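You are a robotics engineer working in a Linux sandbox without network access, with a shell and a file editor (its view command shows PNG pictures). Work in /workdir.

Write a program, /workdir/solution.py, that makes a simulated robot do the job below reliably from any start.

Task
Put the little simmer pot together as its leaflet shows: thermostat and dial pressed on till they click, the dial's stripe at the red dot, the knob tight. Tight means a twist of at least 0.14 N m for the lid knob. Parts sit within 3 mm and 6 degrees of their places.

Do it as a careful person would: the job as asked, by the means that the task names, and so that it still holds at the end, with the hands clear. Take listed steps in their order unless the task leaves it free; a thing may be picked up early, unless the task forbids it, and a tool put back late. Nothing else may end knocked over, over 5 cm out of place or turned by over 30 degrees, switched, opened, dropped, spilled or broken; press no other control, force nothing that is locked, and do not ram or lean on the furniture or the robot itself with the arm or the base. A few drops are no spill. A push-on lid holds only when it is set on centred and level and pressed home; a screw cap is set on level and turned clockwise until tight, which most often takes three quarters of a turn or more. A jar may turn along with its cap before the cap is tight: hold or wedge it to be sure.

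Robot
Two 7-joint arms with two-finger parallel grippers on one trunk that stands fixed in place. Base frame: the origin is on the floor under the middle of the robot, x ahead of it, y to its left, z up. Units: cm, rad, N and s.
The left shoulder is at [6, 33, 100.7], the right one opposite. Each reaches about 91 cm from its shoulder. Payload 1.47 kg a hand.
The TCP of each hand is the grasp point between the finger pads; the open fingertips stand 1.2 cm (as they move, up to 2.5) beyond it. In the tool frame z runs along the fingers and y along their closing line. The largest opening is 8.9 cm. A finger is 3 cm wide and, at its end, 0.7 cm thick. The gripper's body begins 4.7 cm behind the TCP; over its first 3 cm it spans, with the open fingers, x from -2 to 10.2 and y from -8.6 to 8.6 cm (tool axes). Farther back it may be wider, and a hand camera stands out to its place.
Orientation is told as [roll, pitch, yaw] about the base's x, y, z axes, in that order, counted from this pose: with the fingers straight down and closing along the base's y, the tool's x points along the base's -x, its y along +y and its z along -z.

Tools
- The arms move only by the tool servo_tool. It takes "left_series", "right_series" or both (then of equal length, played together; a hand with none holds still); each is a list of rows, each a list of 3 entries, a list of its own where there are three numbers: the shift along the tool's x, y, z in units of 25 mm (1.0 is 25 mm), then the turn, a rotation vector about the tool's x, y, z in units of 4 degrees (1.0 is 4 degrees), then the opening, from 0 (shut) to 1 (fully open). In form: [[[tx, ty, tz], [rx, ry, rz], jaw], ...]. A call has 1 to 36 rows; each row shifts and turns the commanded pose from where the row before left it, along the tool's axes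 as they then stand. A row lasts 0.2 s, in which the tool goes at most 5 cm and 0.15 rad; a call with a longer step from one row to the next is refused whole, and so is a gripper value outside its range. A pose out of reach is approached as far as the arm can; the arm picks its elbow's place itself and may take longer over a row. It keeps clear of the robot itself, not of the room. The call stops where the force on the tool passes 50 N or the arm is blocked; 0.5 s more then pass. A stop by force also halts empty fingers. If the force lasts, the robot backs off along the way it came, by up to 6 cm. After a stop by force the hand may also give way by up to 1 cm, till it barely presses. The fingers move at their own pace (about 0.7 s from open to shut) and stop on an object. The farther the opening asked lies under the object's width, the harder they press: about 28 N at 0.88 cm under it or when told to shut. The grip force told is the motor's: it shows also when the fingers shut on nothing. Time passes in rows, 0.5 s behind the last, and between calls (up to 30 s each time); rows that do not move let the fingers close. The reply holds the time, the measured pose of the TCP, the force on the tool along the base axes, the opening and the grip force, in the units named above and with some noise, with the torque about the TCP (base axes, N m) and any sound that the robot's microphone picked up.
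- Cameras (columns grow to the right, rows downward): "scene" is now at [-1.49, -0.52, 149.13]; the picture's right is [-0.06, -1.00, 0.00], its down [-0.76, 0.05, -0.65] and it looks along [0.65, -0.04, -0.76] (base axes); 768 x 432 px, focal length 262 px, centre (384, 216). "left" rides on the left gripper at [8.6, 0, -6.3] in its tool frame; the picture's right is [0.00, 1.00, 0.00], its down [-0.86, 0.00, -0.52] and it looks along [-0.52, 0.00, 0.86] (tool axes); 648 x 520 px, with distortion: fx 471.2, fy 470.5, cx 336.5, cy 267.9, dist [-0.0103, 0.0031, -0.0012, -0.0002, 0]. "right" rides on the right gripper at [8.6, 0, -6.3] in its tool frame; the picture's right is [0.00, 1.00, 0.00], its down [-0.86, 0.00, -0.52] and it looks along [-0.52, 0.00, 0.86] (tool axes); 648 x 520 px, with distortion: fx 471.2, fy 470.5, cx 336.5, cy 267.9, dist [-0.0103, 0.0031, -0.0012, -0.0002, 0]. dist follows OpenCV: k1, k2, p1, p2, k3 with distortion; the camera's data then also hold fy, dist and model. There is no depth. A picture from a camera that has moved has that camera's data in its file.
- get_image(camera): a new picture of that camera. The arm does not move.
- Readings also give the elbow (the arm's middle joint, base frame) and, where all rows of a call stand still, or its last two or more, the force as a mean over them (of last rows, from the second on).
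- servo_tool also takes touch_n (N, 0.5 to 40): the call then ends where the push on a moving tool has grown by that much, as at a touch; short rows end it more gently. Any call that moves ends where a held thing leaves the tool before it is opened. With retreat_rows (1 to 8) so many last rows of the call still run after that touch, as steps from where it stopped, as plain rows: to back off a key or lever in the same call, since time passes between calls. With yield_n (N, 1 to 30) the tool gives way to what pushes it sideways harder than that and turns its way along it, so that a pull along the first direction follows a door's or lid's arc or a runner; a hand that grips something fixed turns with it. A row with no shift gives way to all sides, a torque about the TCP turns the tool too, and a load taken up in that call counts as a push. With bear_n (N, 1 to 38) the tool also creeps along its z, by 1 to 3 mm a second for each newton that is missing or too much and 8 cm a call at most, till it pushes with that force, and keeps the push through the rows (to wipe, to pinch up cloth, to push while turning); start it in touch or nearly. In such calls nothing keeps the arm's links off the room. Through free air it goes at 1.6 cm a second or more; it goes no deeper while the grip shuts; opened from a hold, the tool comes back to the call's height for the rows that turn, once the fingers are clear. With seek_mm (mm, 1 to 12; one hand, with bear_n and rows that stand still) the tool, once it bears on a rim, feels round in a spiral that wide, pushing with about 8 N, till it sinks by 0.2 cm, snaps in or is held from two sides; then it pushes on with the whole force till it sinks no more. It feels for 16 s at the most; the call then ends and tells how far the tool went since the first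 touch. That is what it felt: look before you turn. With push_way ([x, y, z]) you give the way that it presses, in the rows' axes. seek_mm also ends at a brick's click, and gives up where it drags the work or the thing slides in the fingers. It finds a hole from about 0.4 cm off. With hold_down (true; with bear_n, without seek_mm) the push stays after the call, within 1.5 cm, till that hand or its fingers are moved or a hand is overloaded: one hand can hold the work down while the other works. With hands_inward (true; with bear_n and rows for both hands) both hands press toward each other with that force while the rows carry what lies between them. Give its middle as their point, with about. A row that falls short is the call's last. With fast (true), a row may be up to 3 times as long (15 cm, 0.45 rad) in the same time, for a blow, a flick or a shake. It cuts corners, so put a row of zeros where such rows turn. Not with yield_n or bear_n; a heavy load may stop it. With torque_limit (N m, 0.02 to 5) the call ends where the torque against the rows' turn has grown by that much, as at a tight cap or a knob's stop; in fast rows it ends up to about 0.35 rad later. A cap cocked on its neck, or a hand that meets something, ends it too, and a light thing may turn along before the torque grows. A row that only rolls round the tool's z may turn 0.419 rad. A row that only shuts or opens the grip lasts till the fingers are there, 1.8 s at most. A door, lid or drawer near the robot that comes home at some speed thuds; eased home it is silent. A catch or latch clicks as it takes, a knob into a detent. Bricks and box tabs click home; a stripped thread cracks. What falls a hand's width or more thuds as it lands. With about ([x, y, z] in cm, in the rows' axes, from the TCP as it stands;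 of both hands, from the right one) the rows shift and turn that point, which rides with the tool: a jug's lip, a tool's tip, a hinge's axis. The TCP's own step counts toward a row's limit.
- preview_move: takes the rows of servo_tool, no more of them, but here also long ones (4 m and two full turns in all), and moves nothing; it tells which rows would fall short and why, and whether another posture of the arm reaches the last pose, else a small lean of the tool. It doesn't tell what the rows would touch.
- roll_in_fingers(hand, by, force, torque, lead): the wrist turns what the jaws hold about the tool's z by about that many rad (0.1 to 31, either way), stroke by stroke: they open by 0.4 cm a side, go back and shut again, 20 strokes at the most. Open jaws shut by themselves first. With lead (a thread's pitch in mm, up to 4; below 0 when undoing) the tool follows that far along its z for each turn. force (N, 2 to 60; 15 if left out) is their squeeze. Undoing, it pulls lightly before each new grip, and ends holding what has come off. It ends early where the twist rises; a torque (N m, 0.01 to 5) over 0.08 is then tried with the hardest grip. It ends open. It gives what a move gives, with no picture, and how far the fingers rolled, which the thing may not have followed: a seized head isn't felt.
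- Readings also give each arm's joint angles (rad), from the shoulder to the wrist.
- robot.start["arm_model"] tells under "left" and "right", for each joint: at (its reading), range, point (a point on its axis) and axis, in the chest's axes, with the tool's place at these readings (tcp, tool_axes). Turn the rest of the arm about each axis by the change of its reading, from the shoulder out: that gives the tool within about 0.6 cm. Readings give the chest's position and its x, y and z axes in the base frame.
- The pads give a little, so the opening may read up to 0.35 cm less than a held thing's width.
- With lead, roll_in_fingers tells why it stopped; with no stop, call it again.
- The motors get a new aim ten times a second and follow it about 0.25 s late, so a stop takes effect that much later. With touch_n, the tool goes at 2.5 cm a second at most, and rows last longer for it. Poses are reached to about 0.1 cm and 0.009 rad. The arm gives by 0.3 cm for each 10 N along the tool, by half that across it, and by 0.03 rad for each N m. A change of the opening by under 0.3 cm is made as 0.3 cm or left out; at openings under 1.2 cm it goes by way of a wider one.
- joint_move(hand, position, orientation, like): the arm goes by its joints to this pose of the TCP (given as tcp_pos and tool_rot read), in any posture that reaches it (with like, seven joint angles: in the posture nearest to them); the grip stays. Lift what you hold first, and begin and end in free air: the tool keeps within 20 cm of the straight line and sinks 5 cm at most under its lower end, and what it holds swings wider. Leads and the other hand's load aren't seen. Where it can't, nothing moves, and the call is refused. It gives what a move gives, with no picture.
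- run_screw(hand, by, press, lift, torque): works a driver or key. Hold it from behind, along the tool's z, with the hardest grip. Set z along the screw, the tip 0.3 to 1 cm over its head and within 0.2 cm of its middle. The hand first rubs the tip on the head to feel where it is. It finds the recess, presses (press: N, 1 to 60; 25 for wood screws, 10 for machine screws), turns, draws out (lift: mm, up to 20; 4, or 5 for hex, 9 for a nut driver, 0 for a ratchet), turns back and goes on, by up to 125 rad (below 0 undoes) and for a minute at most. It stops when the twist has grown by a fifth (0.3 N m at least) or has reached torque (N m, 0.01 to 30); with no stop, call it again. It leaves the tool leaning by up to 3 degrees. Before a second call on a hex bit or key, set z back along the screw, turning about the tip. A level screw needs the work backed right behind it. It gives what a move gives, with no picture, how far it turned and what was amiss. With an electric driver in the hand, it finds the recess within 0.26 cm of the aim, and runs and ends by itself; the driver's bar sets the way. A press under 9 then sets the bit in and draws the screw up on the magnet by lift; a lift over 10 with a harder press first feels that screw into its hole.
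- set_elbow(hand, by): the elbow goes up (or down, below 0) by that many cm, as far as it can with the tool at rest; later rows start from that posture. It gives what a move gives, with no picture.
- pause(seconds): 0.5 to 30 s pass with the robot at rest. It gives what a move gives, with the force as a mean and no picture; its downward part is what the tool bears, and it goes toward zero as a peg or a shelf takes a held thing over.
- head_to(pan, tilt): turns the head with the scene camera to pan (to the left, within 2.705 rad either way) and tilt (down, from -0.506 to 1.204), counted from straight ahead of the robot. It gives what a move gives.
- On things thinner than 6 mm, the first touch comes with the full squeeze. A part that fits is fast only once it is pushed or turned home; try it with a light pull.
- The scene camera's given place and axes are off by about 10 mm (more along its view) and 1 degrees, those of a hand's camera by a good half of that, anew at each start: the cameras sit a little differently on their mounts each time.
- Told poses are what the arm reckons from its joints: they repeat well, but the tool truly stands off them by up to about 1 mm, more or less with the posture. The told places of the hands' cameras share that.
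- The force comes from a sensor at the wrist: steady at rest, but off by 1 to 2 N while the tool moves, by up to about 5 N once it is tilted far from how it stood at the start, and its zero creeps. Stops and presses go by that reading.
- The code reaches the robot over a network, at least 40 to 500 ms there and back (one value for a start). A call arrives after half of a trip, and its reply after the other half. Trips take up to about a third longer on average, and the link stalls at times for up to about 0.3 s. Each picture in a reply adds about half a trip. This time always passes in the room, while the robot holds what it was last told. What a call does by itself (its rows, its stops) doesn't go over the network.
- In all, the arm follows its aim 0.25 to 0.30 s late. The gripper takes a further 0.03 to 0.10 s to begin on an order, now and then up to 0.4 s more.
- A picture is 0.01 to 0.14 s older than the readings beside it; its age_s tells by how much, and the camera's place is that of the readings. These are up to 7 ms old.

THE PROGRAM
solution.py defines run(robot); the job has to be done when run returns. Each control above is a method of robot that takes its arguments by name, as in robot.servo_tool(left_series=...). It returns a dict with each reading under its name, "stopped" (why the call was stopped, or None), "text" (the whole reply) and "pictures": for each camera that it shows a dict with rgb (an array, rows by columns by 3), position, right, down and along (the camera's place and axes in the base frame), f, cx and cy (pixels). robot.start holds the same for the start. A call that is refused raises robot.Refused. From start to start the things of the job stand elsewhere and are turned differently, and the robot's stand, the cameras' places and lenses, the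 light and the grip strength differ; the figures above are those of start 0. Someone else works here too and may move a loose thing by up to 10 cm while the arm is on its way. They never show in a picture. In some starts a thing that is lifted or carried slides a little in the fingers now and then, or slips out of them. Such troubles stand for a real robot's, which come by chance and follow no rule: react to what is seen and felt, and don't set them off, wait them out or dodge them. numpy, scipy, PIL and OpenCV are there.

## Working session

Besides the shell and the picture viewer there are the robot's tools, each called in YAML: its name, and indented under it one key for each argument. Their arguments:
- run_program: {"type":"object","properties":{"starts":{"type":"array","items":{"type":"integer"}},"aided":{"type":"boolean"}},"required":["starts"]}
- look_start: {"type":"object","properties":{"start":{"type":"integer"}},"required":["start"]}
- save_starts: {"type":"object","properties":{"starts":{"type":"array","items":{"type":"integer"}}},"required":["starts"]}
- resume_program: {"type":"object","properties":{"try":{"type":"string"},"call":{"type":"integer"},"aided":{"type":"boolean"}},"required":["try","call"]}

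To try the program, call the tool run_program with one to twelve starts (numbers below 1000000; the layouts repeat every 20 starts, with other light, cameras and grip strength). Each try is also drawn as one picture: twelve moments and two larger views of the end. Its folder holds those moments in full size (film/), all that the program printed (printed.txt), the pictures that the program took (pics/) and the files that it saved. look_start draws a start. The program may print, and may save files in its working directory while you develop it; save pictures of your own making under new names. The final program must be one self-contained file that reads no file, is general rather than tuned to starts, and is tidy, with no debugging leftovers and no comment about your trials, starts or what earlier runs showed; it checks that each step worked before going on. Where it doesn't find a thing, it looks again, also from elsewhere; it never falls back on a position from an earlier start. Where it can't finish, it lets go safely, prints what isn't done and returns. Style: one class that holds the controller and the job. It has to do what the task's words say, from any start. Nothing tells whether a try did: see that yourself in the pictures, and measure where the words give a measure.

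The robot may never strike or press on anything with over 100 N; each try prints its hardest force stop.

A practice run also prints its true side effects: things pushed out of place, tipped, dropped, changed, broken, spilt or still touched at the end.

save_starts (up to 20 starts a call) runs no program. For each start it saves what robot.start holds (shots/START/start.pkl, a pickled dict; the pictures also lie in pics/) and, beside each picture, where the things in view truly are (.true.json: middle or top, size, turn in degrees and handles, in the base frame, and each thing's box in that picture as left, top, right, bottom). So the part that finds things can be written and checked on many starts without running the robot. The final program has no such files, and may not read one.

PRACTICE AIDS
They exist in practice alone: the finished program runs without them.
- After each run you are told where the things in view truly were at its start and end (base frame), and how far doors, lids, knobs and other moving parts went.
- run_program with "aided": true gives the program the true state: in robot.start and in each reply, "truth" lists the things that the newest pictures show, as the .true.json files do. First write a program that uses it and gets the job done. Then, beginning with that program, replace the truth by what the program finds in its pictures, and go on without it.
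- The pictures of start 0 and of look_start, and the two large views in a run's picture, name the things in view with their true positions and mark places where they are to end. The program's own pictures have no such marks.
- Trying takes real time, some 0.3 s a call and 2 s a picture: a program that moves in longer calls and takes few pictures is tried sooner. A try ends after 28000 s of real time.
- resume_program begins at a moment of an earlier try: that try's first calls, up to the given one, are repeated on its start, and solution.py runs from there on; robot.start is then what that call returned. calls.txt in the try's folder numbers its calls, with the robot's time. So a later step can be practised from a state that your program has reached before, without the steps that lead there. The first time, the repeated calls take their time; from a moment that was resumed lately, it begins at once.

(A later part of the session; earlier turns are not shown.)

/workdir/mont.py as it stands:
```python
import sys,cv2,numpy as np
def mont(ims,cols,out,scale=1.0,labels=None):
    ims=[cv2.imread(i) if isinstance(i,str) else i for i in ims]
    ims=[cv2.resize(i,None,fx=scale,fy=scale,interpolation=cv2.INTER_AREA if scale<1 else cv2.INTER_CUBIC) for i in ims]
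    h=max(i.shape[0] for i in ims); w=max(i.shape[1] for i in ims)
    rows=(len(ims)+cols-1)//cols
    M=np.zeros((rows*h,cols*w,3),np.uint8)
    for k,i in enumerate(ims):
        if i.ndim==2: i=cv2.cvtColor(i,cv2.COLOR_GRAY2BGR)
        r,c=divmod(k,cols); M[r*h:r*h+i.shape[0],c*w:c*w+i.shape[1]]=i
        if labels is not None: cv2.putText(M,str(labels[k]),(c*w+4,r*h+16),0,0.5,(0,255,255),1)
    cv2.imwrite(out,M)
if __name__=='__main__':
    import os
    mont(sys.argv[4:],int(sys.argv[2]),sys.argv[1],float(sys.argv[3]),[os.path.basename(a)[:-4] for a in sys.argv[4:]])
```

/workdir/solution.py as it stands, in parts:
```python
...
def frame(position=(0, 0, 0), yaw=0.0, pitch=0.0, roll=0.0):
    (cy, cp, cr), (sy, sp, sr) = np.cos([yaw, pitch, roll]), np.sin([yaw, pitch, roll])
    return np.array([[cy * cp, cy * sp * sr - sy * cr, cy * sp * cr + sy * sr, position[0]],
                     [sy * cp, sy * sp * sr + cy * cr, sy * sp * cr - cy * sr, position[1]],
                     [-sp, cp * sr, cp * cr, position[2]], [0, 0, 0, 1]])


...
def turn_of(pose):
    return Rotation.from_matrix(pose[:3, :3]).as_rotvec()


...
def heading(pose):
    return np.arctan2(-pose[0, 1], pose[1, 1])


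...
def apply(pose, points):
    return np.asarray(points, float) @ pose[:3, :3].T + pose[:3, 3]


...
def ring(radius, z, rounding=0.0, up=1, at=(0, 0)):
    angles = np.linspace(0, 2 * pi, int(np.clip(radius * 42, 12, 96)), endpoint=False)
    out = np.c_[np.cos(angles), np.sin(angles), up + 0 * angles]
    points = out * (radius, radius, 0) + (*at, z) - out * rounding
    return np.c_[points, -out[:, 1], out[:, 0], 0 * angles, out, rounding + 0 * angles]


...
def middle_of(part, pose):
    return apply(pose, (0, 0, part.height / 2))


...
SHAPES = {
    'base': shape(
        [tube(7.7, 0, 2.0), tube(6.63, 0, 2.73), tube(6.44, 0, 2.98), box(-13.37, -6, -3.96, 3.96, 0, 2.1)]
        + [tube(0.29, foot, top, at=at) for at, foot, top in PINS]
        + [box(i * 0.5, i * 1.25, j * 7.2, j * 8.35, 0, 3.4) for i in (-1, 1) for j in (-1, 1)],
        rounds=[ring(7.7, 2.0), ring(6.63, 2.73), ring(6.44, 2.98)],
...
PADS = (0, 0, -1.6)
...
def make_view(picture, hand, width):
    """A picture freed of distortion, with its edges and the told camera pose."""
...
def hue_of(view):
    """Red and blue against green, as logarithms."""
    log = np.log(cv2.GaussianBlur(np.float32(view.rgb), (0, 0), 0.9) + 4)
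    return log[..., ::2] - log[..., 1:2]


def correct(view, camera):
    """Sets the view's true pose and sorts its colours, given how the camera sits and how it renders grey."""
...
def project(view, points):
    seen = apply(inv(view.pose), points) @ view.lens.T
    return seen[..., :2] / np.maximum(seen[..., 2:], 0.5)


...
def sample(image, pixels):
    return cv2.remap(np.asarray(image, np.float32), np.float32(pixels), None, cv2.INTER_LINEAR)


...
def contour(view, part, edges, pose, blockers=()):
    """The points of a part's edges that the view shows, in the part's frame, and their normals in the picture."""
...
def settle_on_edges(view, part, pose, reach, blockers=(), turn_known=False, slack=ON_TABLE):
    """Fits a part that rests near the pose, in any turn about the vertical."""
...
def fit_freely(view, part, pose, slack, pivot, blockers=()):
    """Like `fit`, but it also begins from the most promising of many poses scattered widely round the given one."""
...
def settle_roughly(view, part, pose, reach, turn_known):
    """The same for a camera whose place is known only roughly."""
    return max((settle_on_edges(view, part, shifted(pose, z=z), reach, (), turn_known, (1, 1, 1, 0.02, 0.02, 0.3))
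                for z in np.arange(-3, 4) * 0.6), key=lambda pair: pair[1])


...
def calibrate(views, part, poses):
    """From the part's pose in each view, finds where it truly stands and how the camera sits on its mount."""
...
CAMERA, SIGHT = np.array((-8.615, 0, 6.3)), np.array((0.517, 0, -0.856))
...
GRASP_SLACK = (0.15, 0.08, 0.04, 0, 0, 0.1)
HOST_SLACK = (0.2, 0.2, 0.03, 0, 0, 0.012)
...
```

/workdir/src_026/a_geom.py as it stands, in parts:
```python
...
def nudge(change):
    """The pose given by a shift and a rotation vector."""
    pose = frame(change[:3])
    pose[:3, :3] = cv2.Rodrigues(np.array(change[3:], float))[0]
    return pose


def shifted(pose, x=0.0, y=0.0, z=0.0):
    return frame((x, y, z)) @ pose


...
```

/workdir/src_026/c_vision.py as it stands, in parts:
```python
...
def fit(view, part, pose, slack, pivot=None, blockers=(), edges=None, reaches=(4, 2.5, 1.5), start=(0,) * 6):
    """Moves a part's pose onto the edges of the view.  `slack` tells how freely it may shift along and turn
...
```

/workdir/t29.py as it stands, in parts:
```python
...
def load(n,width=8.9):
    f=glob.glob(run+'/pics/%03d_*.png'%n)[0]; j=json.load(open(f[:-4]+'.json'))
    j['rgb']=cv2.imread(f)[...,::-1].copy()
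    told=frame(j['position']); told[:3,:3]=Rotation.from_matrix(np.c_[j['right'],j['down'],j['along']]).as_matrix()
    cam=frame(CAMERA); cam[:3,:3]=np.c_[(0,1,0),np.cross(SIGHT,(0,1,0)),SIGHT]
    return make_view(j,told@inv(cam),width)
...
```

run_program:
  starts: [2008,2009,2010,2011,2012,2013,2014,2015,2016,2017,2018,2019]

```text
start 2008: the program ran to its end; ended at 1042 s after 495 calls; force stops 0; side effects: none; picture: runs/028_start2008/film.png
truly, at the start (base frame, cm): simmer pot base middle [55.2, -3.4, 76.8], turned -87.0 degrees; gold heat shield middle [69.4, 35.7, 74.7], turned -100.0 degrees; ceramic spacer middle [51.9, 40.4, 74.9], turned -41.0 degrees; ceramic spacer middle [55.0, 28.3, 74.9], turned -126.0 degrees; ceramic spacer middle [45.3, 11.3, 74.9], turned 179.0 degrees; grey heating plate middle [41.1, 29.8, 75.0], turned -1.0 degrees; white pot shell middle [59.7, 15.0, 79.1], turned -3.0 degrees; black side handle middle [35.2, 5.0, 75.0], turned -85.0 degrees; black side handle middle [42.9, -47.6, 75.0], turned -134.0 degrees; little crock middle [52.9, -24.5, 78.0], turned -121.0 degrees; little glass lid middle [62.2, -47.4, 76.4], turned -146.0 degrees; blue thermostat middle [39.2, 9.9, 75.3], turned -71.0 degrees; lid knob middle [38.3, -33.7, 75.3], turned 101.0 degrees; orange dial middle [49.3, -37.8, 74.9], turned -94.0 degrees
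truly, at the end (base frame, cm): simmer pot base middle [55.3, -3.4, 76.8], turned -86.0 degrees; white pot shell middle [58.2, -3.2, 81.3], turned -86.0 degrees; black side handle middle [57.5, 5.8, 84.9], turned 94.0 degrees; black side handle middle [58.8, -12.2, 84.9], turned -86.0 degrees; little crock middle [58.2, -3.1, 83.7], turned -113.0 degrees; little glass lid middle [58.2, -3.2, 89.4], turned -112.0 degrees; lid knob middle [58.2, -3.2, 92.1], turned 111.0 degrees; orange dial middle [48.5, -3.9, 77.1], turned -86.0 degrees

start 2009: the program ran to its end; ended at 1126 s after 530 calls; force stops 0; side effects: none; picture: runs/028_start2009/film.png
truly, at the start (base frame, cm): simmer pot base middle [56.2, 1.9, 76.8], turned -88.0 degrees; gold heat shield middle [73.2, 36.4, 74.7], turned 59.0 degrees; ceramic spacer middle [35.2, 24.4, 74.9], turned 11.0 degrees; ceramic spacer middle [35.0, 4.3, 74.9], turned -108.0 degrees; ceramic spacer middle [41.8, 8.0, 74.9], turned -170.0 degrees; grey heating plate middle [40.5, 40.7, 75.0], turned -37.0 degrees; white pot shell middle [58.5, 19.5, 79.1], turned 0.0 degrees; black side handle middle [54.3, -32.9, 75.0], turned -162.0 degrees; black side handle middle [38.7, -17.7, 75.0], turned -125.0 degrees; little crock middle [56.0, -18.5, 78.0], turned -89.0 degrees; little glass lid middle [68.9, -37.3, 76.4], turned 172.0 degrees; blue thermostat middle [38.4, 17.7, 75.0], turned -34.0 degrees; lid knob middle [43.6, -33.7, 75.3], turned 25.0 degrees; orange dial middle [36.6, -29.3, 74.9], turned -11.0 degrees
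truly, at the end (base frame, cm): simmer pot base middle [56.4, 1.9, 76.8], turned -89.0 degrees; white pot shell middle [59.3, 1.9, 81.3], turned -89.0 degrees; black side handle middle [59.1, 11.0, 84.9], turned 91.0 degrees; black side handle middle [59.5, -7.1, 84.9], turned -89.0 degrees; little crock middle [59.3, 1.7, 83.7], turned -74.0 degrees; little glass lid middle [59.3, 1.8, 89.4], turned -101.0 degrees; lid knob middle [59.3, 1.8, 92.1], turned 28.0 degrees; orange dial middle [49.5, 1.7, 77.1], turned -89.0 degrees
the plate is not in the fingers as it should be

start 2010: the program ran to its end; ended at 957 s after 427 calls; force stops 0; side effects: none; picture: runs/028_start2010/film.png
truly, at the start (base frame, cm): simmer pot base middle [46.2, -3.3, 76.8], turned -87.0 degrees; gold heat shield middle [54.0, 33.2, 74.7], turned 130.0 degrees; ceramic spacer middle [37.2, 20.9, 74.9], turned 15.0 degrees; ceramic spacer middle [32.1, 19.1, 74.9], turned 70.0 degrees; ceramic spacer middle [29.0, 26.3, 74.9], turned -41.0 degrees; grey heating plate middle [34.9, 36.6, 75.0], turned 161.0 degrees; white pot shell middle [51.3, 14.3, 79.1], turned 0.0 degrees; black side handle middle [27.3, 4.1, 75.0], turned -55.0 degrees; black side handle middle [29.1, -8.6, 75.0], turned -129.0 degrees; little crock middle [39.0, -25.9, 78.0], turned -84.0 degrees; little glass lid middle [38.1, -44.6, 76.4], turned -114.0 degrees; blue thermostat middle [34.2, 9.5, 75.0], turned -107.0 degrees; lid knob middle [24.5, -30.8, 75.3], turned -22.0 degrees; orange dial middle [26.2, -37.5, 74.9], turned -88.0 degrees; simmer pot leaflet middle [72.0, -11.6, 87.3], turned -89.0 degrees
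truly, at the end (base frame, cm): simmer pot base middle [46.3, -3.3, 76.8], turned -87.0 degrees; grey heating plate middle [49.1, -3.3, 80.0], turned 154.0 degrees; white pot shell middle [49.1, -3.1, 81.3], turned 93.0 degrees; black side handle middle [48.6, 5.9, 84.9], turned 93.0 degrees; black side handle middle [60.0, -18.5, 75.0], turned -101.0 degrees; little crock middle [39.0, -25.9, 78.0], turned -84.0 degrees; little glass lid middle [38.1, -44.6, 76.4], turned -114.0 degrees; blue thermostat middle [49.1, -3.2, 78.3], turned 92.0 degrees; lid knob middle [24.5, -30.8, 75.3], turned -22.0 degrees; orange dial middle [39.4, -3.7, 77.1], turned -87.0 degrees
the handle is not seen in its place
no way to bring the handle to its place
no way to bring the handle to its place
no way to bring the handle to its place
no way to bring the handle to its place
no way to bring the handle to its place
no way to bring the handle to its place
no way to bring the handle to its place
Not done: place the handle, place the crock, place the lid, place the knob, screw the knob, centre the lid

start 2011: the program ran to its end; ended at 1076 s after 545 calls; force stops 0; side effects: none; picture: runs/028_start2011/film.png
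truly, at the start (base frame, cm): simmer pot base middle [56.1, -12.7, 76.8], turned -90.0 degrees; gold heat shield middle [50.8, 29.2, 74.7], turned 1.0 degrees; ceramic spacer middle [41.7, -19.8, 74.9], turned -14.0 degrees; ceramic spacer middle [40.8, 21.9, 74.9], turned 94.0 degrees; ceramic spacer middle [38.1, -1.6, 74.9], turned -68.0 degrees; grey heating plate middle [46.7, 11.2, 75.0], turned -174.0 degrees; white pot shell middle [63.5, 4.5, 79.1], turned 0.0 degrees; black side handle middle [52.7, -37.2, 75.0], turned -141.0 degrees; black side handle middle [43.0, -43.0, 75.0], turned 3.0 degrees; little crock middle [65.6, -31.6, 78.0], turned -88.0 degrees; little glass lid middle [73.7, -52.6, 76.4], turned 129.0 degrees; blue thermostat middle [51.4, 0.3, 75.0], turned 14.0 degrees; lid knob middle [38.7, -26.5, 75.3], turned 166.0 degrees; orange dial middle [54.1, -48.2, 74.9], turned -148.0 degrees
truly, at the end (base frame, cm): simmer pot base middle [56.1, -12.7, 76.8], turned -90.0 degrees; white pot shell middle [59.0, -12.6, 81.3], turned 90.0 degrees; black side handle middle [59.1, -21.6, 84.9], turned -90.0 degrees; black side handle middle [58.9, -3.6, 84.9], turned 90.0 degrees; little crock middle [58.9, -12.7, 83.7], turned -81.0 degrees; little glass lid middle [59.0, -12.7, 89.4], turned 131.0 degrees; lid knob middle [59.0, -12.7, 92.1], turned 173.0 degrees; orange dial middle [49.3, -12.7, 77.1], turned -90.0 degrees
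the spacer is not in the fingers as it should be

start 2012: the program ran to its end; ended at 997 s after 555 calls; force stops 0; side effects: none; picture: runs/028_start2012/film.png
truly, at the start (base frame, cm): simmer pot base middle [56.5, 0.9, 76.8], turned -86.0 degrees; gold heat shield middle [63.7, 38.8, 74.7], turned 25.0 degrees; ceramic spacer middle [36.3, 10.2, 74.9], turned 70.0 degrees; ceramic spacer middle [38.5, 14.8, 74.9], turned 70.0 degrees; ceramic spacer middle [41.5, 11.1, 74.9], turned -156.0 degrees; grey heating plate middle [44.3, 35.9, 75.0], turned -78.0 degrees; white pot shell middle [58.5, 19.5, 79.1], turned 0.0 degrees; black side handle middle [39.0, -43.1, 75.0], turned 174.0 degrees; black side handle middle [42.5, -13.0, 75.0], turned 76.0 degrees; little crock middle [59.7, -19.0, 78.0], turned -102.0 degrees; little glass lid middle [55.1, -39.3, 76.4], turned 58.0 degrees; blue thermostat middle [46.0, 14.4, 75.0], turned 151.0 degrees; lid knob middle [39.1, -23.3, 75.3], turned -140.0 degrees; orange dial middle [38.6, -31.9, 74.9], turned -56.0 degrees; simmer pot leaflet middle [83.5, 4.2, 87.3], turned -90.0 degrees
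truly, at the end (base frame, cm): simmer pot base middle [56.5, 1.0, 76.8], turned -85.0 degrees; white pot shell middle [59.3, 1.3, 81.3], turned -85.0 degrees; black side handle middle [60.1, -7.7, 84.9], turned -85.0 degrees; black side handle middle [58.5, 10.3, 84.9], turned 95.0 degrees; little crock middle [59.4, 1.3, 83.7], turned -107.0 degrees; little glass lid middle [59.4, 1.3, 89.4], turned 124.0 degrees; lid knob middle [59.4, 1.3, 92.1], turned 129.0 degrees; orange dial middle [49.7, 0.4, 77.1], turned -85.0 degrees
the fingers met something on their way to the crock

start 2013: the program ran to its end; ended at 994 s after 654 calls; force stops 0; side effects: mini sensor on the floor; picture: runs/028_start2013/film.png
truly, at the start (base frame, cm): simmer pot base middle [66.6, 1.0, 76.8], turned -85.0 degrees; gold heat shield middle [74.9, 39.9, 74.7], turned -155.0 degrees; ceramic spacer middle [51.1, 2.5, 74.9], turned -54.0 degrees; ceramic spacer middle [44.7, -9.3, 74.9], turned -174.0 degrees; ceramic spacer middle [49.2, -2.7, 74.9], turned -69.0 degrees; grey heating plate middle [52.2, 39.9, 75.0], turned 69.0 degrees; white pot shell middle [69.0, 21.2, 79.1], turned -2.0 degrees; black side handle middle [49.3, -19.8, 75.0], turned 73.0 degrees; black side handle middle [48.2, -34.7, 75.0], turned 102.0 degrees; little crock middle [65.1, -20.0, 78.0], turned -111.0 degrees; little glass lid middle [71.0, -39.6, 76.4], turned 112.0 degrees; blue thermostat middle [49.2, 18.5, 75.3], turned -71.0 degrees; lid knob middle [49.0, -25.5, 75.3], turned -85.0 degrees; orange dial middle [54.2, -40.9, 74.9], turned 122.0 degrees
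truly, at the end (base frame, cm): simmer pot base middle [66.6, 1.0, 76.8], turned -85.0 degrees; gold heat shield middle [69.5, 1.3, 77.7], turned 155.0 degrees; ceramic spacer middle [44.7, -9.3, 74.9], turned -174.0 degrees; grey heating plate middle [52.2, 39.9, 75.0], turned 69.0 degrees; white pot shell middle [69.0, 21.2, 79.1], turned -2.0 degrees; black side handle middle [49.3, -19.8, 75.0], turned 73.0 degrees; black side handle middle [48.2, -34.7, 75.0], turned 102.0 degrees; little crock middle [65.1, -20.0, 78.0], turned -111.0 degrees; little glass lid middle [71.0, -39.6, 76.4], turned 112.0 degrees; blue thermostat middle [32.8, 28.0, 1.0], turned 4.0 degrees; lid knob middle [49.0, -25.5, 75.3], turned -85.0 degrees; orange dial middle [59.8, 0.4, 77.1], turned -85.0 degrees
stopped in row 7 (left hand): the held thing left the tool; the commanded pose is now the measured one
no thermostat was found
no thermostat was found
no thermostat was found
no thermostat was found
no thermostat was found
no thermostat was found
no thermostat was found
Not done: place the thermostat, click the thermostat, place the spacer, place the spacer, place the spacer, place the plate, place the shell, place the handle, place the handle, place the crock, place the lid, place the knob, screw the knob, centre the lid

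start 2014: the program ran to its end; ended at 952 s after 518 calls; force stops 0; side effects: none; picture: runs/028_start2014/film.png
truly, at the start (base frame, cm): simmer pot base middle [51.5, -8.9, 76.8], turned -86.0 degrees; gold heat shield middle [59.7, 31.2, 74.7], turned 145.0 degrees; ceramic spacer middle [32.8, -13.7, 74.9], turned 97.0 degrees; ceramic spacer middle [35.2, 10.2, 74.9], turned 9.0 degrees; ceramic spacer middle [31.1, 6.6, 74.9], turned 15.0 degrees; grey heating plate middle [38.9, 29.7, 75.0], turned -10.0 degrees; white pot shell middle [53.4, 12.2, 79.1], turned 0.0 degrees; black side handle middle [33.3, -22.8, 75.0], turned 111.0 degrees; black side handle middle [38.3, -48.9, 75.0], turned 78.0 degrees; little crock middle [56.0, -27.9, 78.0], turned -88.0 degrees; little glass lid middle [55.6, -48.6, 76.4], turned 152.0 degrees; blue thermostat middle [38.4, 16.1, 75.0], turned 87.0 degrees; lid knob middle [39.1, -41.0, 75.3], turned -141.0 degrees; orange dial middle [43.5, -32.0, 74.9], turned -166.0 degrees; simmer pot leaflet middle [77.8, -7.3, 87.3], turned -86.0 degrees
truly, at the end (base frame, cm): simmer pot base middle [51.5, -8.9, 76.8], turned -86.0 degrees; white pot shell middle [54.3, -8.7, 81.3], turned -85.0 degrees; black side handle middle [53.6, 0.2, 84.9], turned 95.0 degrees; black side handle middle [55.0, -17.7, 84.9], turned -85.0 degrees; little crock middle [54.4, -8.8, 83.7], turned -85.0 degrees; little glass lid middle [54.4, -8.7, 89.4], turned 146.0 degrees; lid knob middle [54.4, -8.7, 92.1], turned -137.0 degrees; orange dial middle [44.7, -9.4, 77.1], turned -86.0 degrees
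the fingers met something on their way to the plate

start 2015: the program ran to its end; ended at 1136 s after 563 calls; force stops 0; side effects: none; picture: runs/028_start2015/film.png
truly, at the start (base frame, cm): simmer pot base middle [63.2, 0.8, 76.8], turned -93.0 degrees; gold heat shield middle [77.4, 38.6, 74.7], turned 51.0 degrees; ceramic spacer middle [61.0, 43.0, 74.9], turned -126.0 degrees; ceramic spacer middle [46.4, 7.0, 74.9], turned -87.0 degrees; ceramic spacer middle [77.1, -2.8, 74.9], turned 95.0 degrees; grey heating plate middle [49.9, 36.2, 75.0], turned -134.0 degrees; white pot shell middle [66.9, 18.5, 79.1], turned -1.0 degrees; black side handle middle [47.0, 11.7, 75.0], turned -82.0 degrees; black side handle middle [56.9, -39.6, 75.0], turned 55.0 degrees; little crock middle [67.1, -18.8, 78.0], turned -6.0 degrees; little glass lid middle [72.0, -37.9, 76.4], turned 133.0 degrees; blue thermostat middle [51.1, 18.5, 75.0], turned 57.0 degrees; lid knob middle [46.3, -32.9, 75.3], turned -162.0 degrees; orange dial middle [51.6, -31.8, 74.9], turned -82.0 degrees
truly, at the end (base frame, cm): simmer pot base middle [63.2, 0.8, 76.8], turned -93.0 degrees; white pot shell middle [66.0, 0.5, 81.3], turned -93.0 degrees; black side handle middle [66.4, 9.5, 84.9], turned 87.0 degrees; black side handle middle [65.6, -8.5, 84.9], turned -93.0 degrees; little crock middle [66.0, 0.4, 83.7], turned 32.0 degrees; little glass lid middle [66.0, 0.5, 89.4], turned -164.0 degrees; lid knob middle [66.0, 0.5, 92.1], turned 175.0 degrees; orange dial middle [56.3, 1.1, 77.1], turned -93.0 degrees

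start 2016: the program ran to its end; ended at 421 s after 168 calls; force stops 0; side effects: none; picture: runs/028_start2016/film.png
truly, at the start (base frame, cm): simmer pot base middle [42.9, 0.5, 76.8], turned -88.0 degrees; gold heat shield middle [63.4, 34.6, 74.7], turned -92.0 degrees; ceramic spacer middle [26.1, 7.4, 74.9], turned -177.0 degrees; ceramic spacer middle [56.3, -3.1, 74.9], turned 103.0 degrees; ceramic spacer middle [26.7, 24.2, 74.9], turned 105.0 degrees; grey heating plate middle [36.7, 42.8, 75.0], turned -9.0 degrees; white pot shell middle [48.5, 19.5, 79.1], turned 0.0 degrees; black side handle middle [33.3, -27.0, 75.0], turned -81.0 degrees; black side handle middle [32.8, -16.1, 75.0], turned 141.0 degrees; little crock middle [47.1, -19.1, 78.0], turned 2.0 degrees; little glass lid middle [64.2, -33.7, 76.4], turned -14.0 degrees; blue thermostat middle [36.7, 32.2, 75.0], turned 74.0 degrees; lid knob middle [24.9, -20.0, 75.3], turned -152.0 degrees; orange dial middle [41.3, -30.8, 74.9], turned 100.0 degrees; simmer pot leaflet middle [70.3, 3.9, 87.3], turned -95.0 degrees
truly, at the end (base frame, cm): simmer pot base middle [42.9, 0.5, 76.8], turned -88.0 degrees; gold heat shield middle [63.4, 34.6, 74.7], turned -92.0 degrees; ceramic spacer middle [26.1, 7.4, 74.9], turned -177.0 degrees; ceramic spacer middle [56.3, -3.1, 74.9], turned 103.0 degrees; ceramic spacer middle [26.7, 24.2, 74.9], turned 105.0 degrees; grey heating plate middle [36.7, 42.8, 75.0], turned -9.0 degrees; white pot shell middle [48.5, 19.5, 79.1], turned 0.0 degrees; black side handle middle [33.3, -27.0, 75.0], turned -81.0 degrees; black side handle middle [32.8, -16.1, 75.0], turned 141.0 degrees; little crock middle [47.1,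 -19.1, 78.0], turned 2.0 degrees; little glass lid middle [64.2, -33.7, 76.4], turned -14.0 degrees; blue thermostat middle [36.7, 32.2, 75.0], turned 74.0 degrees; lid knob middle [24.9, -20.0, 75.3], turned -152.0 degrees; orange dial middle [38.4, -22.2, 74.9], turned 101.0 degrees
the dial is not in the fingers as it should be
the fingers met something on their way to the dial
the fingers met something on their way to the dial
the fingers met something on their way to the dial
the fingers met something on their way to the dial
the fingers met something on their way to the dial
the fingers met something on their way to the dial
the fingers met something on their way to the dial
Not done: place the dial, click the dial, point the dial, place the shield, place the thermostat, click the thermostat, place the spacer, place the spacer, place the spacer, place the plate, place the shell, place the handle, place the handle, place the crock, place the lid, place the knob, screw the knob, centre the lid

start 2017: the program ran to its end; ended at 1163 s after 536 calls; force stops 0; side effects: none; picture: runs/028_start2017/film.png
truly, at the start (base frame, cm): simmer pot base middle [46.9, 0.9, 76.8], turned -85.0 degrees; gold heat shield middle [60.2, 37.7, 74.7], turned 93.0 degrees; ceramic spacer middle [28.3, 15.3, 74.9], turned -26.0 degrees; ceramic spacer middle [31.1, 21.4, 74.9], turned 132.0 degrees; ceramic spacer middle [36.5, 23.5, 74.9], turned 54.0 degrees; grey heating plate middle [33.2, 36.6, 75.0], turned 4.0 degrees; white pot shell middle [50.7, 19.9, 79.1], turned -1.0 degrees; black side handle middle [30.4, -12.0, 75.0], turned -106.0 degrees; black side handle middle [27.7, -30.7, 75.0], turned -33.0 degrees; little crock middle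 [49.4, -18.0, 78.0], turned -88.0 degrees; little glass lid middle [53.7, -37.5, 76.4], turned 151.0 degrees; blue thermostat middle [37.2, 15.4, 75.0], turned 139.0 degrees; lid knob middle [34.6, -28.8, 75.3], turned -117.0 degrees; orange dial middle [34.5, -36.4, 74.9], turned -58.0 degrees; simmer pot leaflet middle [74.3, -6.3, 87.3], turned -91.0 degrees
truly, at the end (base frame, cm): simmer pot base middle [47.0, 0.9, 76.8], turned -85.0 degrees; white pot shell middle [49.9, 1.1, 81.3], turned -86.0 degrees; black side handle middle [49.2, 10.1, 84.9], turned 94.0 degrees; black side handle middle [50.6, -7.9, 84.9], turned -86.0 degrees; little crock middle [50.0, 1.0, 83.7], turned -82.0 degrees; little glass lid middle [50.0, 1.1, 89.4], turned 152.0 degrees; lid knob middle [50.0, 1.1, 92.1], turned -105.0 degrees; orange dial middle [40.2, 0.4, 77.1], turned -86.0 degrees

start 2018: the program ran to its end; ended at 1006 s after 544 calls; force stops 0; side effects: none; picture: runs/028_start2018/film.png
truly, at the start (base frame, cm): simmer pot base middle [47.8, 1.1, 76.8], turned -85.0 degrees; gold heat shield middle [50.2, 45.7, 74.7], turned -40.0 degrees; ceramic spacer middle [34.1, 13.8, 74.9], turned 17.0 degrees; ceramic spacer middle [33.5, 19.3, 74.9], turned -132.0 degrees; ceramic spacer middle [30.8, 6.6, 74.9], turned 121.0 degrees; grey heating plate middle [31.5, 33.3, 75.0], turned 168.0 degrees; white pot shell middle [48.5, 19.5, 79.1], turned 0.0 degrees; black side handle middle [32.9, -5.3, 75.0], turned 178.0 degrees; black side handle middle [31.8, -17.6, 75.0], turned -114.0 degrees; little crock middle [58.5, -36.3, 78.0], turned 88.0 degrees; little glass lid middle [37.5, -38.7, 76.4], turned 54.0 degrees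; blue thermostat middle [47.6, 29.4, 75.0], turned -166.0 degrees; lid knob middle [44.4, -18.6, 75.3], turned 123.0 degrees; orange dial middle [23.8, -28.8, 74.9], turned -111.0 degrees; simmer pot leaflet middle [70.9, 7.6, 87.3], turned -92.0 degrees
truly, at the end (base frame, cm): simmer pot base middle [48.0, 1.1, 76.8], turned -85.0 degrees; white pot shell middle [50.8, 1.2, 81.3], turned 95.0 degrees; black side handle middle [50.0, 10.2, 84.9], turned 95.0 degrees; black side handle middle [51.7, -7.8, 84.9], turned -85.0 degrees; little crock middle [50.8, 1.2, 83.7], turned 90.0 degrees; little glass lid middle [50.8, 1.2, 89.4], turned 56.0 degrees; lid knob middle [50.8, 1.2, 92.1], turned 133.0 degrees; orange dial middle [41.1, 0.5, 77.1], turned -86.0 degrees
the thermostat is not in the fingers as it should be

start 2019: the program ran to its end; ended at 940 s after 511 calls; force stops 0; side effects: none; picture: runs/028_start2019/film.png
truly, at the start (base frame, cm): simmer pot base middle [48.1, -4.0, 76.8], turned -90.0 degrees; gold heat shield middle [71.2, 32.2, 74.7], turned 19.0 degrees; ceramic spacer middle [40.8, 24.6, 74.9], turned -102.0 degrees; ceramic spacer middle [54.3, 28.3, 74.9], turned -94.0 degrees; ceramic spacer middle [30.7, -8.5, 74.9], turned 132.0 degrees; grey heating plate middle [38.6, 35.5, 75.0], turned 139.0 degrees; white pot shell middle [51.5, 13.8, 79.1], turned 5.0 degrees; black side handle middle [32.8, -16.6, 75.0], turned 82.0 degrees; black side handle middle [35.2, -46.7, 75.0], turned 63.0 degrees; little crock middle [50.2, -24.1, 78.0], turned -67.0 degrees; little glass lid middle [48.2, -45.5, 76.4], turned 94.0 degrees; blue thermostat middle [35.8, 12.0, 75.0], turned -50.0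 degrees; lid knob middle [33.0, -24.8, 75.3], turned 19.0 degrees; orange dial middle [30.4, -32.6, 74.9], turned 160.0 degrees; simmer pot leaflet middle [77.5, -5.8, 87.3], turned -91.0 degrees
truly, at the end (base frame, cm): simmer pot base middle [48.1, -4.0, 76.8], turned -90.0 degrees; white pot shell middle [50.9, -4.0, 81.3], turned -91.0 degrees; black side handle middle [50.9, -13.0, 84.9], turned -91.0 degrees; black side handle middle [51.0, 5.0, 84.9], turned 89.0 degrees; little crock middle [51.0, -3.9, 83.7], turned -64.0 degrees; little glass lid middle [51.0, -4.0, 89.4], turned 86.0 degrees; lid knob middle [51.0, -4.0, 92.1], turned 21.0 degrees; orange dial middle [41.2, -4.0, 77.1], turned -88.0 degrees
```

```bash
cd /workdir; for s in 2010 2013 2016; do echo == $s; ls runs/028_start$s/pics/*.png | xargs -n1 basename | sed 's/.png//; s/_left/L/; s/_right/R/' | tr '\n' ' ' | cut -c1-700; echo; done; sed -n 30,75p runs/028_start2016/calls.txt | tr '\n' ';'
```

```text
== 2010
000L 000R 000_scene 004R 007R 009R 013R 016R 020R 022R 026L 029L 031L 034L 038L 040L 044R 054R 061R 075R 088R 092L 101L 107L 115L 118L 128L 140R 149R 155R 172R 184R 198L 207L 212L 222L 224L 233L 238L 250L 252L 261L 266L 278L 280L 288L 294L 303L 305L 314L 319L 329L 331L 339L 345L 354L 358R 362R 364R 372R 377R 394R 413R 415R 417R 420R 424R 427R 430R 433R 436R 439R 442R 446R 449R 452R 455R 458R 461R 465R 468R 471R 474R 

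== 2013
000L 000R 000_scene 004R 007R 009R 012R 014R 018R 021R 025L 027L 030L 032L 036L 038L 042R 050R 057R 069R 085R 089L 098L 104L 114L 116L 126L 132L 136L 139L 143L 146L 149L 152L 156L 159L 163R 167R 170R 173R 177L 181L 184L 187L 190L 195R 198R 201R 204R 209L 212L 215L 218L 222L 226R 229R 232R 235R 240L 243L 246L 249L 252L 257R 260R 263R 266R 270R 273R 276R 279R 284L 287L 290L 293L 296L 300R 304R 307R 310R 314L 317L 320L 324L 327L 331R 334R 337R 340R 344R 347R 350R 353R 357L 360L 364L 367L 370L 374R 377R 380R 383R 388L 391L 394L 397L 400L 404R 407R 411R 414R 417R 420R 423R 426R 431L 434L 437L 440L 443L 447R 450R 453R 457R 461L 464L 467L 470L 473L 477R 480R 484R 487R 490R 493R 496R 499R 503L 506L 

== 2016
000L 000R 000_scene 004R 007R 009R 013R 015R 019R 024R 028L 031L 034L 037L 041L 043L 047R 064R 068R 071R 075R 077R 080R 089R 093R 098R 101R 109R 113R 118R 121R 129R 133R 137R 140R 148R 151R 156R 159R 166R 170R 174R 176R 184R 188R 192R 194R 

30 57.7 s joint_move;31 60.6 s joint_move;32 60.7 s get_image;33 63.0 s joint_move;34 63.2 s get_image;35 96.1 s joint_move;36 99.8 s joint_move;37 99.9 s get_image;38 103.7 s servo_tool;39 104.6 s servo_tool;40 111.2 s servo_tool;41 112.2 s servo_tool;42 113.1 s servo_tool;43 114.0 s servo_tool;44 115.4 s servo_tool;45 116.3 s servo_tool;46 118.2 s servo_tool;47 119.7 s servo_tool;48 122.8 s joint_move;49 125.8 s joint_move;50 125.9 s get_image;51 132.2 s servo_tool;52 133.7 s joint_move;53 133.9 s get_image;54 135.0 s servo_tool;55 137.4 s joint_move;56 137.6 s get_image;57 139.2 s servo_tool;58 141.2 s joint_move;59 141.3 s get_image;60 145.0 s servo_tool;61 145.1 s get_image;62 155.5 s servo_tool;63 155.7 s get_image;64 163.9 s servo_tool;65 165.8 s servo_tool;66 169.6 s servo_tool;67 170.9 s servo_tool;68 172.2 s servo_tool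;69 174.4 s joint_move;70 174.6 s get_image;71 182.3 s servo_tool;72 183.6 s joint_move;73 183.7 s get_image;74 185.5 s servo_tool;75 186.6 s joint_move;
```

```bash
cd /workdir && p() { for n in "${@:2}"; do ls runs/028_start$1/pics/${n}_*.png; done; }; python3 mont.py v/a.png 4 0.5 $(p 2010 358 362 364 372 377 394 413 420) $(p 2013 116 126 136 139) $(p 2016 047 071 077 080)
```

```text
(no output)
```

View /workdir/v/a.png

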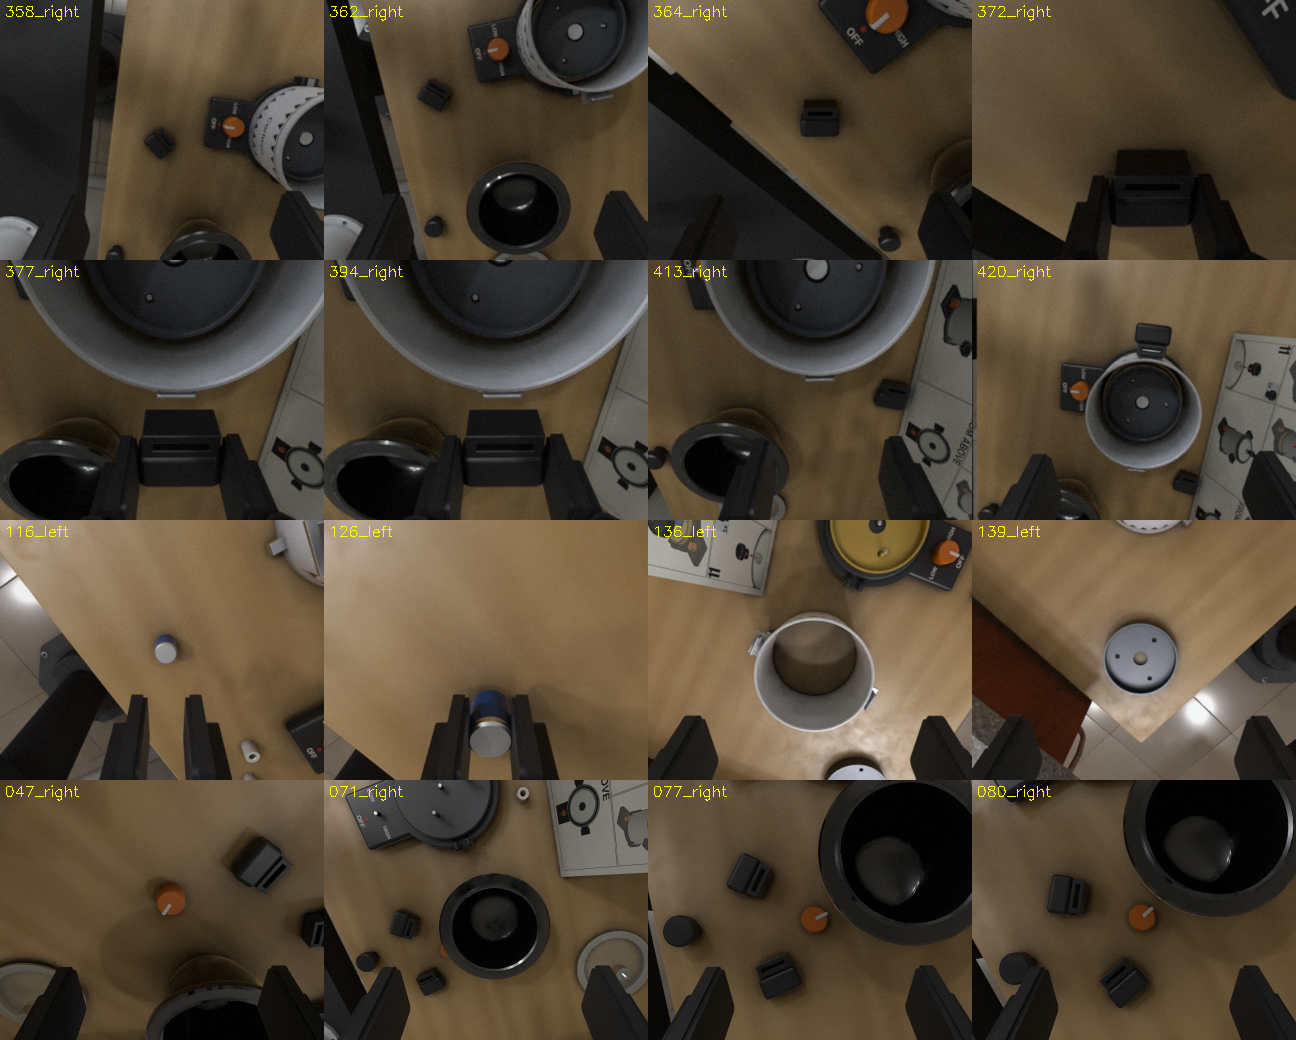

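```bash
cd /workdir && cat > clean.py <<'EOF'
"""Rebuild views from the pics/ of a clean run."""
import sys,glob,json,cv2,numpy as np
from solution import *
from mont import mont
np.set_printoptions(precision=2,suppress=True,linewidth=200)
def six(p): return np.r_[p[:3,3],np.degrees(turn_of(p))]
def raw(run,n,width=8.9):
    f=glob.glob(run+'/pics/%03d_*.png'%n)[0]; j=json.load(open(f[:-4]+'.json'))
    j['rgb']=cv2.imread(f)[...,::-1].copy()
    told=frame(j['position']); told[:3,:3]=Rotation.from_matrix(np.c_[j['right'],j['down'],j['along']]).as_matrix()
    cam=frame(CAMERA); cam[:3,:3]=np.c_[(0,1,0),np.cross(SIGHT,(0,1,0)),SIGHT]
    return make_view(j,told@inv(cam),width)
def calib(run,ns,x,y,deg):
    cam=Record(mount=np.eye(4),offset=np.zeros(3),cast=(0,0))
    B=SHAPES['base']; a=np.radians(deg); base=frame((x-2.9*np.sin(a),y+2.9*np.cos(a),74),a+pi/2)
    views=[correct(raw(run,n),cam) for n in ns]
    poses=[settle_roughly(v,B,base,2.5,True)[0] for v in views]
    base,cam.mount,err=calibrate(views,B,poses)
    patch=apply(base,ring(*B.patch)[:,:3]); cam.cast=np.median([sample(hue_of(v),project(v,patch)[None])[0] for v in views],(0,1))
    print('base',six(base),err); return cam,base
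def crop(v,point,k,items,size=420,gain=2.0):
    c=project(v,np.array(point)); M=np.float32([[k,0,size/2-k*c[0]],[0,k,size/2-k*c[1]]])
    im=cv2.convertScaleAbs(cv2.warpAffine(v.rgb[...,::-1].copy(),M,(size,size),flags=cv2.INTER_CUBIC),alpha=gain)
    for part,p,col in items:
        pts,_=contour(v,part,part.edges,p)
        for q in project(v,apply(p,pts)): cv2.circle(im,tuple(map(int,M@(*q,1))),1,col,-1)
    return im
EOF
cat > t30.py <<'EOF'
from clean import *
run='runs/028_start2010'
cam,base=calib(run,(7,9,13,16),46.2,-3.3,-87)
H,S=SHAPES['handle'],SHAPES['shell']
v=correct(raw(run,364),cam)
a=np.radians(-129); p=frame((29.1,-8.6,base[2,3]),a)
p,sc=settle_on_edges(v,H,p,1.0); print('table',six(p),sc)
ims=[crop(v,middle_of(H,p),4,[(H,p,(0,255,0))])]
v=correct(raw(run,372,4.1),cam); print('hand',six(v.hand)); hold=inv(v.hand)@p; print('hold',six(hold))
def mh(v,hold,slack):
    pivot=frame(apply(v.hand,PADS),heading(v.hand)); q,sc=fit_freely(v,H,v.hand@hold,slack,pivot); return inv(v.hand)@q,sc
h0=hold; hold,sc=mh(v,hold,GRASP_SLACK); print('372',six(hold),sc)
ims.append(crop(v,middle_of(H,v.hand@hold),2,[(H,v.hand@hold,(0,255,0))]))
shell=base@frame((0,0,2.17),pi/2)
for n in (377,394):
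    v=correct(raw(run,n,4.1),cam); hold,sc=mh(v,hold,H.play); print(n,six(hold),sc)
    s,sc=fit_freely(v,S,shell,HOST_SLACK,frame(shell[:3,3]),[(H.solids,v.hand@hold)]); print(' shell',six(inv(base)@s),sc, 'handle rel shell',six(inv(s@frame(yaw=pi)@frame((9.02,0,7.7)))@v.hand@hold)); shell=frame((*s[:2,3],shell[2,3]),heading(s))
    ims.append(crop(v,middle_of(H,v.hand@hold)-(0,0,1),1.6,[(H,v.hand@hold,(0,255,0)),(S,s,(0,0,255))]))
mont(ims,4,'v/a.png')
EOF
./py t30.py; grep -n "" runs/028_start2010/calls.txt | sed -n 310,365p | cut -d: -f2 | sed 's/servo_tool/sv/; s/joint_move/jm/; s/get_image/IM/' | tr '\n' ';'
```

```text
base [49.04 -3.2  73.98  0.    0.    3.63] 0.3335902608071136
table [  29.07   -8.67   73.98   -0.     -0.   -129.17] 0.7447570217448913
hand [  28.73   -9.01   77.18    0.01    0.37 -129.68]
hold [-0.48  0.06 -3.2   0.26 -0.13  0.51]
372 [-0.39  0.05 -3.34  0.27 -0.13 -0.01] 0.5869365566836166
377 [-0.39  0.05 -3.33  0.27 -0.13  0.22] 0.6394789090163943
 shell [ 0.05 -0.05  2.18  0.    0.   89.54] 0.3980313518547089 handle rel shell [-0.15  0.07  4.18  0.01 -0.05  0.51]
394 [-0.38  0.04 -3.33  0.27 -0.13  0.37] 0.6624896587217642
 shell [ 0.1  -0.16  2.17  0.    0.   89.09] 0.40286805606285864 handle rel shell [-0.3  -0.06  4.21 -0.12 -0.12  0.71]
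310 697.4 s sv;311 698.7 s sv;312 699.1 s IM;313 703.1 s jm;314 704.6 s sv;315 707.2 s jm;316 707.6 s IM;317 712.7 s sv;318 714.2 s jm;319 714.6 s IM;320 722.6 s jm;321 723.0 s IM;322 726.8 s sv;323 728.2 s sv;324 735.8 s sv;325 737.0 s sv;326 738.2 s sv;327 739.3 s sv;328 741.1 s sv;329 741.5 s IM;330 743.3 s sv;331 745.8 s sv;332 748.3 s jm;333 749.8 s sv;334 750.1 s IM;335 751.7 s sv;336 752.8 s sv;337 753.9 s sv;338 755.5 s sv;339 757.8 s sv;340 760.2 s sv;341 762.9 s sv;342 764.9 s sv;343 767.6 s sv;344 770.6 s sv;345 773.5 s sv;346 776.8 s sv;347 780.1 s sv;348 781.4 s sv;349 783.0 s sv;350 783.3 s IM;351 784.8 s sv;352 785.9 s sv;353 787.0 s sv;354 788.7 s sv;355 791.0 s sv;356 793.3 s sv;357 795.5 s sv;358 798.2 s sv;359 800.9 s sv;360 803.9 s sv;361 806.8 s sv;362 810.1 s sv;363 813.4 s sv;364 815.2 s sv;365 816.7 s sv;
```

View /workdir/v/a.png

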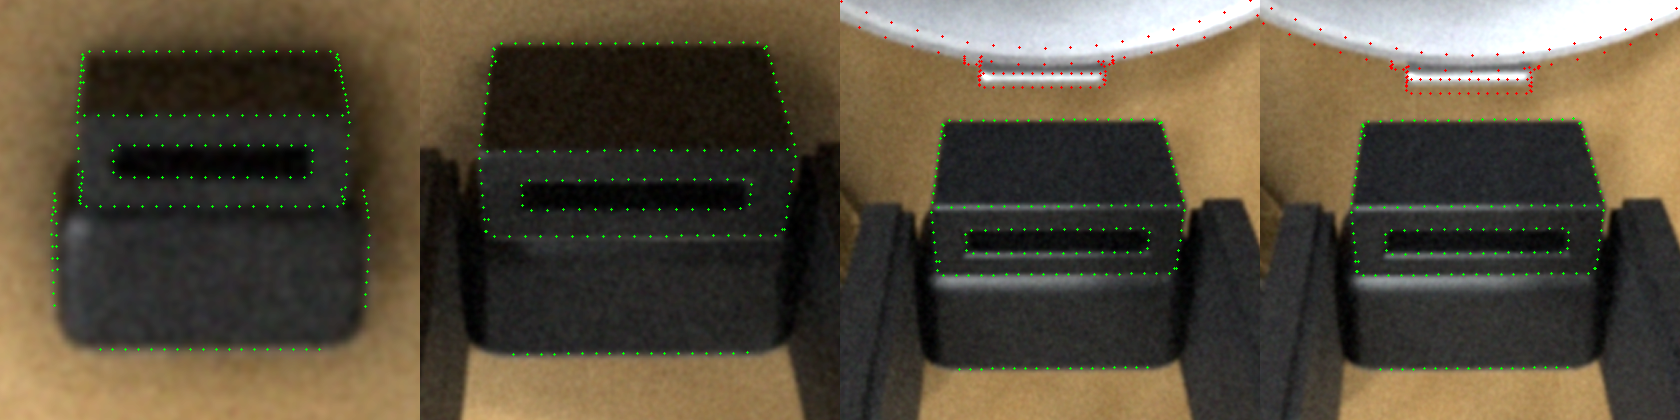

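```bash
cd /workdir && cat > t31.py <<'EOF'
from clean import *
run='runs/028_start2010'
cam,base=calib(run,(7,9,13,16),46.2,-3.3,-87)
H,S,B,P=SHAPES['handle'],SHAPES['shell'],SHAPES['base'],SHAPES['plate']
hold=nudge((-0.39,0.05,-3.33,0,0,0))
shell=base@frame((0,0,2.17),pi/2); plate=base@frame((0,0,4.97),np.radians(0))
ims=[]
for n in (377,394):
    v=correct(raw(run,n,4.1),cam); bl=[(H.solids,v.hand@hold),(P.solids,plate),(B.solids,base)]
    print(n,'hand',six(v.hand))
    for d in np.arange(-0.7,0.41,0.1):
        p=shifted(shell,y=d); s0=fit(v,S,p,(1e-4,)*6,None,bl,None,(1.5,))[1]
        q,sc=fit_freely(v,S,p,HOST_SLACK,frame(p[:3,3]),bl); print('  %.1f score %.2f -> '%(d,s0),six(inv(base)@q),'%.2f'%sc)
    if n==377:
        im=cv2.convertScaleAbs(v.rgb[...,::-1].copy(),alpha=1.3); im=cv2.resize(im,None,fx=2,fy=2,interpolation=cv2.INTER_CUBIC)
        pts,_=contour(v,S,S.edges,shell,bl)
        for q in project(v,apply(shell,pts)): cv2.circle(im,tuple(map(int,2*q+0.5)),1,(0,0,255),-1)
        cv2.imwrite('v/a.png',im[:660])
EOF
./py t31.py
```

```text
base [49.04 -3.2  73.98  0.    0.    3.63] 0.3335902608071136
377 hand [ 49.64 -12.49  91.37  -0.15   0.26 -86.53]
  -0.7 score 0.19 ->  [ 0.05 -0.05  2.17  0.    0.   89.54] 0.48
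  -0.6 score 0.17 ->  [ 0.05 -0.05  2.17  0.    0.   89.54] 0.48
  -0.5 score 0.15 ->  [ 0.05 -0.05  2.17  0.    0.   89.54] 0.48
  -0.4 score 0.23 ->  [ 0.05 -0.05  2.17  0.    0.   89.54] 0.48
  -0.3 score 0.16 ->  [ 0.05 -0.05  2.17  0.    0.   89.54] 0.48
  -0.2 score 0.30 ->  [ 0.05 -0.05  2.17  0.    0.   89.54] 0.48
  -0.1 score 0.22 ->  [ 0.05 -0.05  2.17  0.    0.   89.54] 0.48
  -0.0 score 0.34 ->  [ 0.05 -0.05  2.17  0.    0.   89.54] 0.49
  0.1 score 0.31 ->  [ 0.05 -0.05  2.18  0.    0.   89.54] 0.49
  0.2 score 0.18 ->  [ 0.05 -0.05  2.17  0.    0.   89.54] 0.49
  0.3 score 0.19 ->  [ 0.05 -0.05  2.17  0.    0.   89.54] 0.49
  0.4 score 0.14 ->  [ 0.05 -0.05  2.17  0.    0.   89.54] 0.49
394 hand [ 49.5  -12.44  91.4   -0.29   0.3  -86.94]
  -0.7 score 0.13 ->  [ 0.01 -0.02  2.17  0.    0.   89.7 ] 0.45
  -0.6 score 0.13 ->  [ 0.01 -0.02  2.17  0.    0.   89.7 ] 0.45
  -0.5 score 0.14 ->  [ 0.01 -0.02  2.17  0.    0.   89.7 ] 0.45
  -0.4 score 0.18 ->  [ 0.01 -0.02  2.17  0.    0.   89.7 ] 0.45
  -0.3 score 0.14 ->  [ 0.01 -0.02  2.17  0.    0.   89.7 ] 0.45
  -0.2 score 0.25 ->  [ 0.01 -0.02  2.17  0.    0.   89.7 ] 0.45
  -0.1 score 0.12 ->  [ 0.01 -0.02  2.17  0.    0.   89.7 ] 0.45
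  -0.0 score 0.45 ->  [ 0.01 -0.02  2.17  0.    0.   89.7 ] 0.45
  0.1 score 0.22 ->  [ 0.01 -0.01  2.17  0.    0.   89.7 ] 0.46
  0.2 score 0.23 ->  [ 0.01 -0.01  2.17  0.    0.   89.7 ] 0.46
  0.3 score 0.17 ->  [ 0.01 -0.01  2.17  0.    0.   89.7 ] 0.46
  0.4 score 0.16 ->  [ 0.01 -0.01  2.17  0.    0.   89.7 ] 0.46
```

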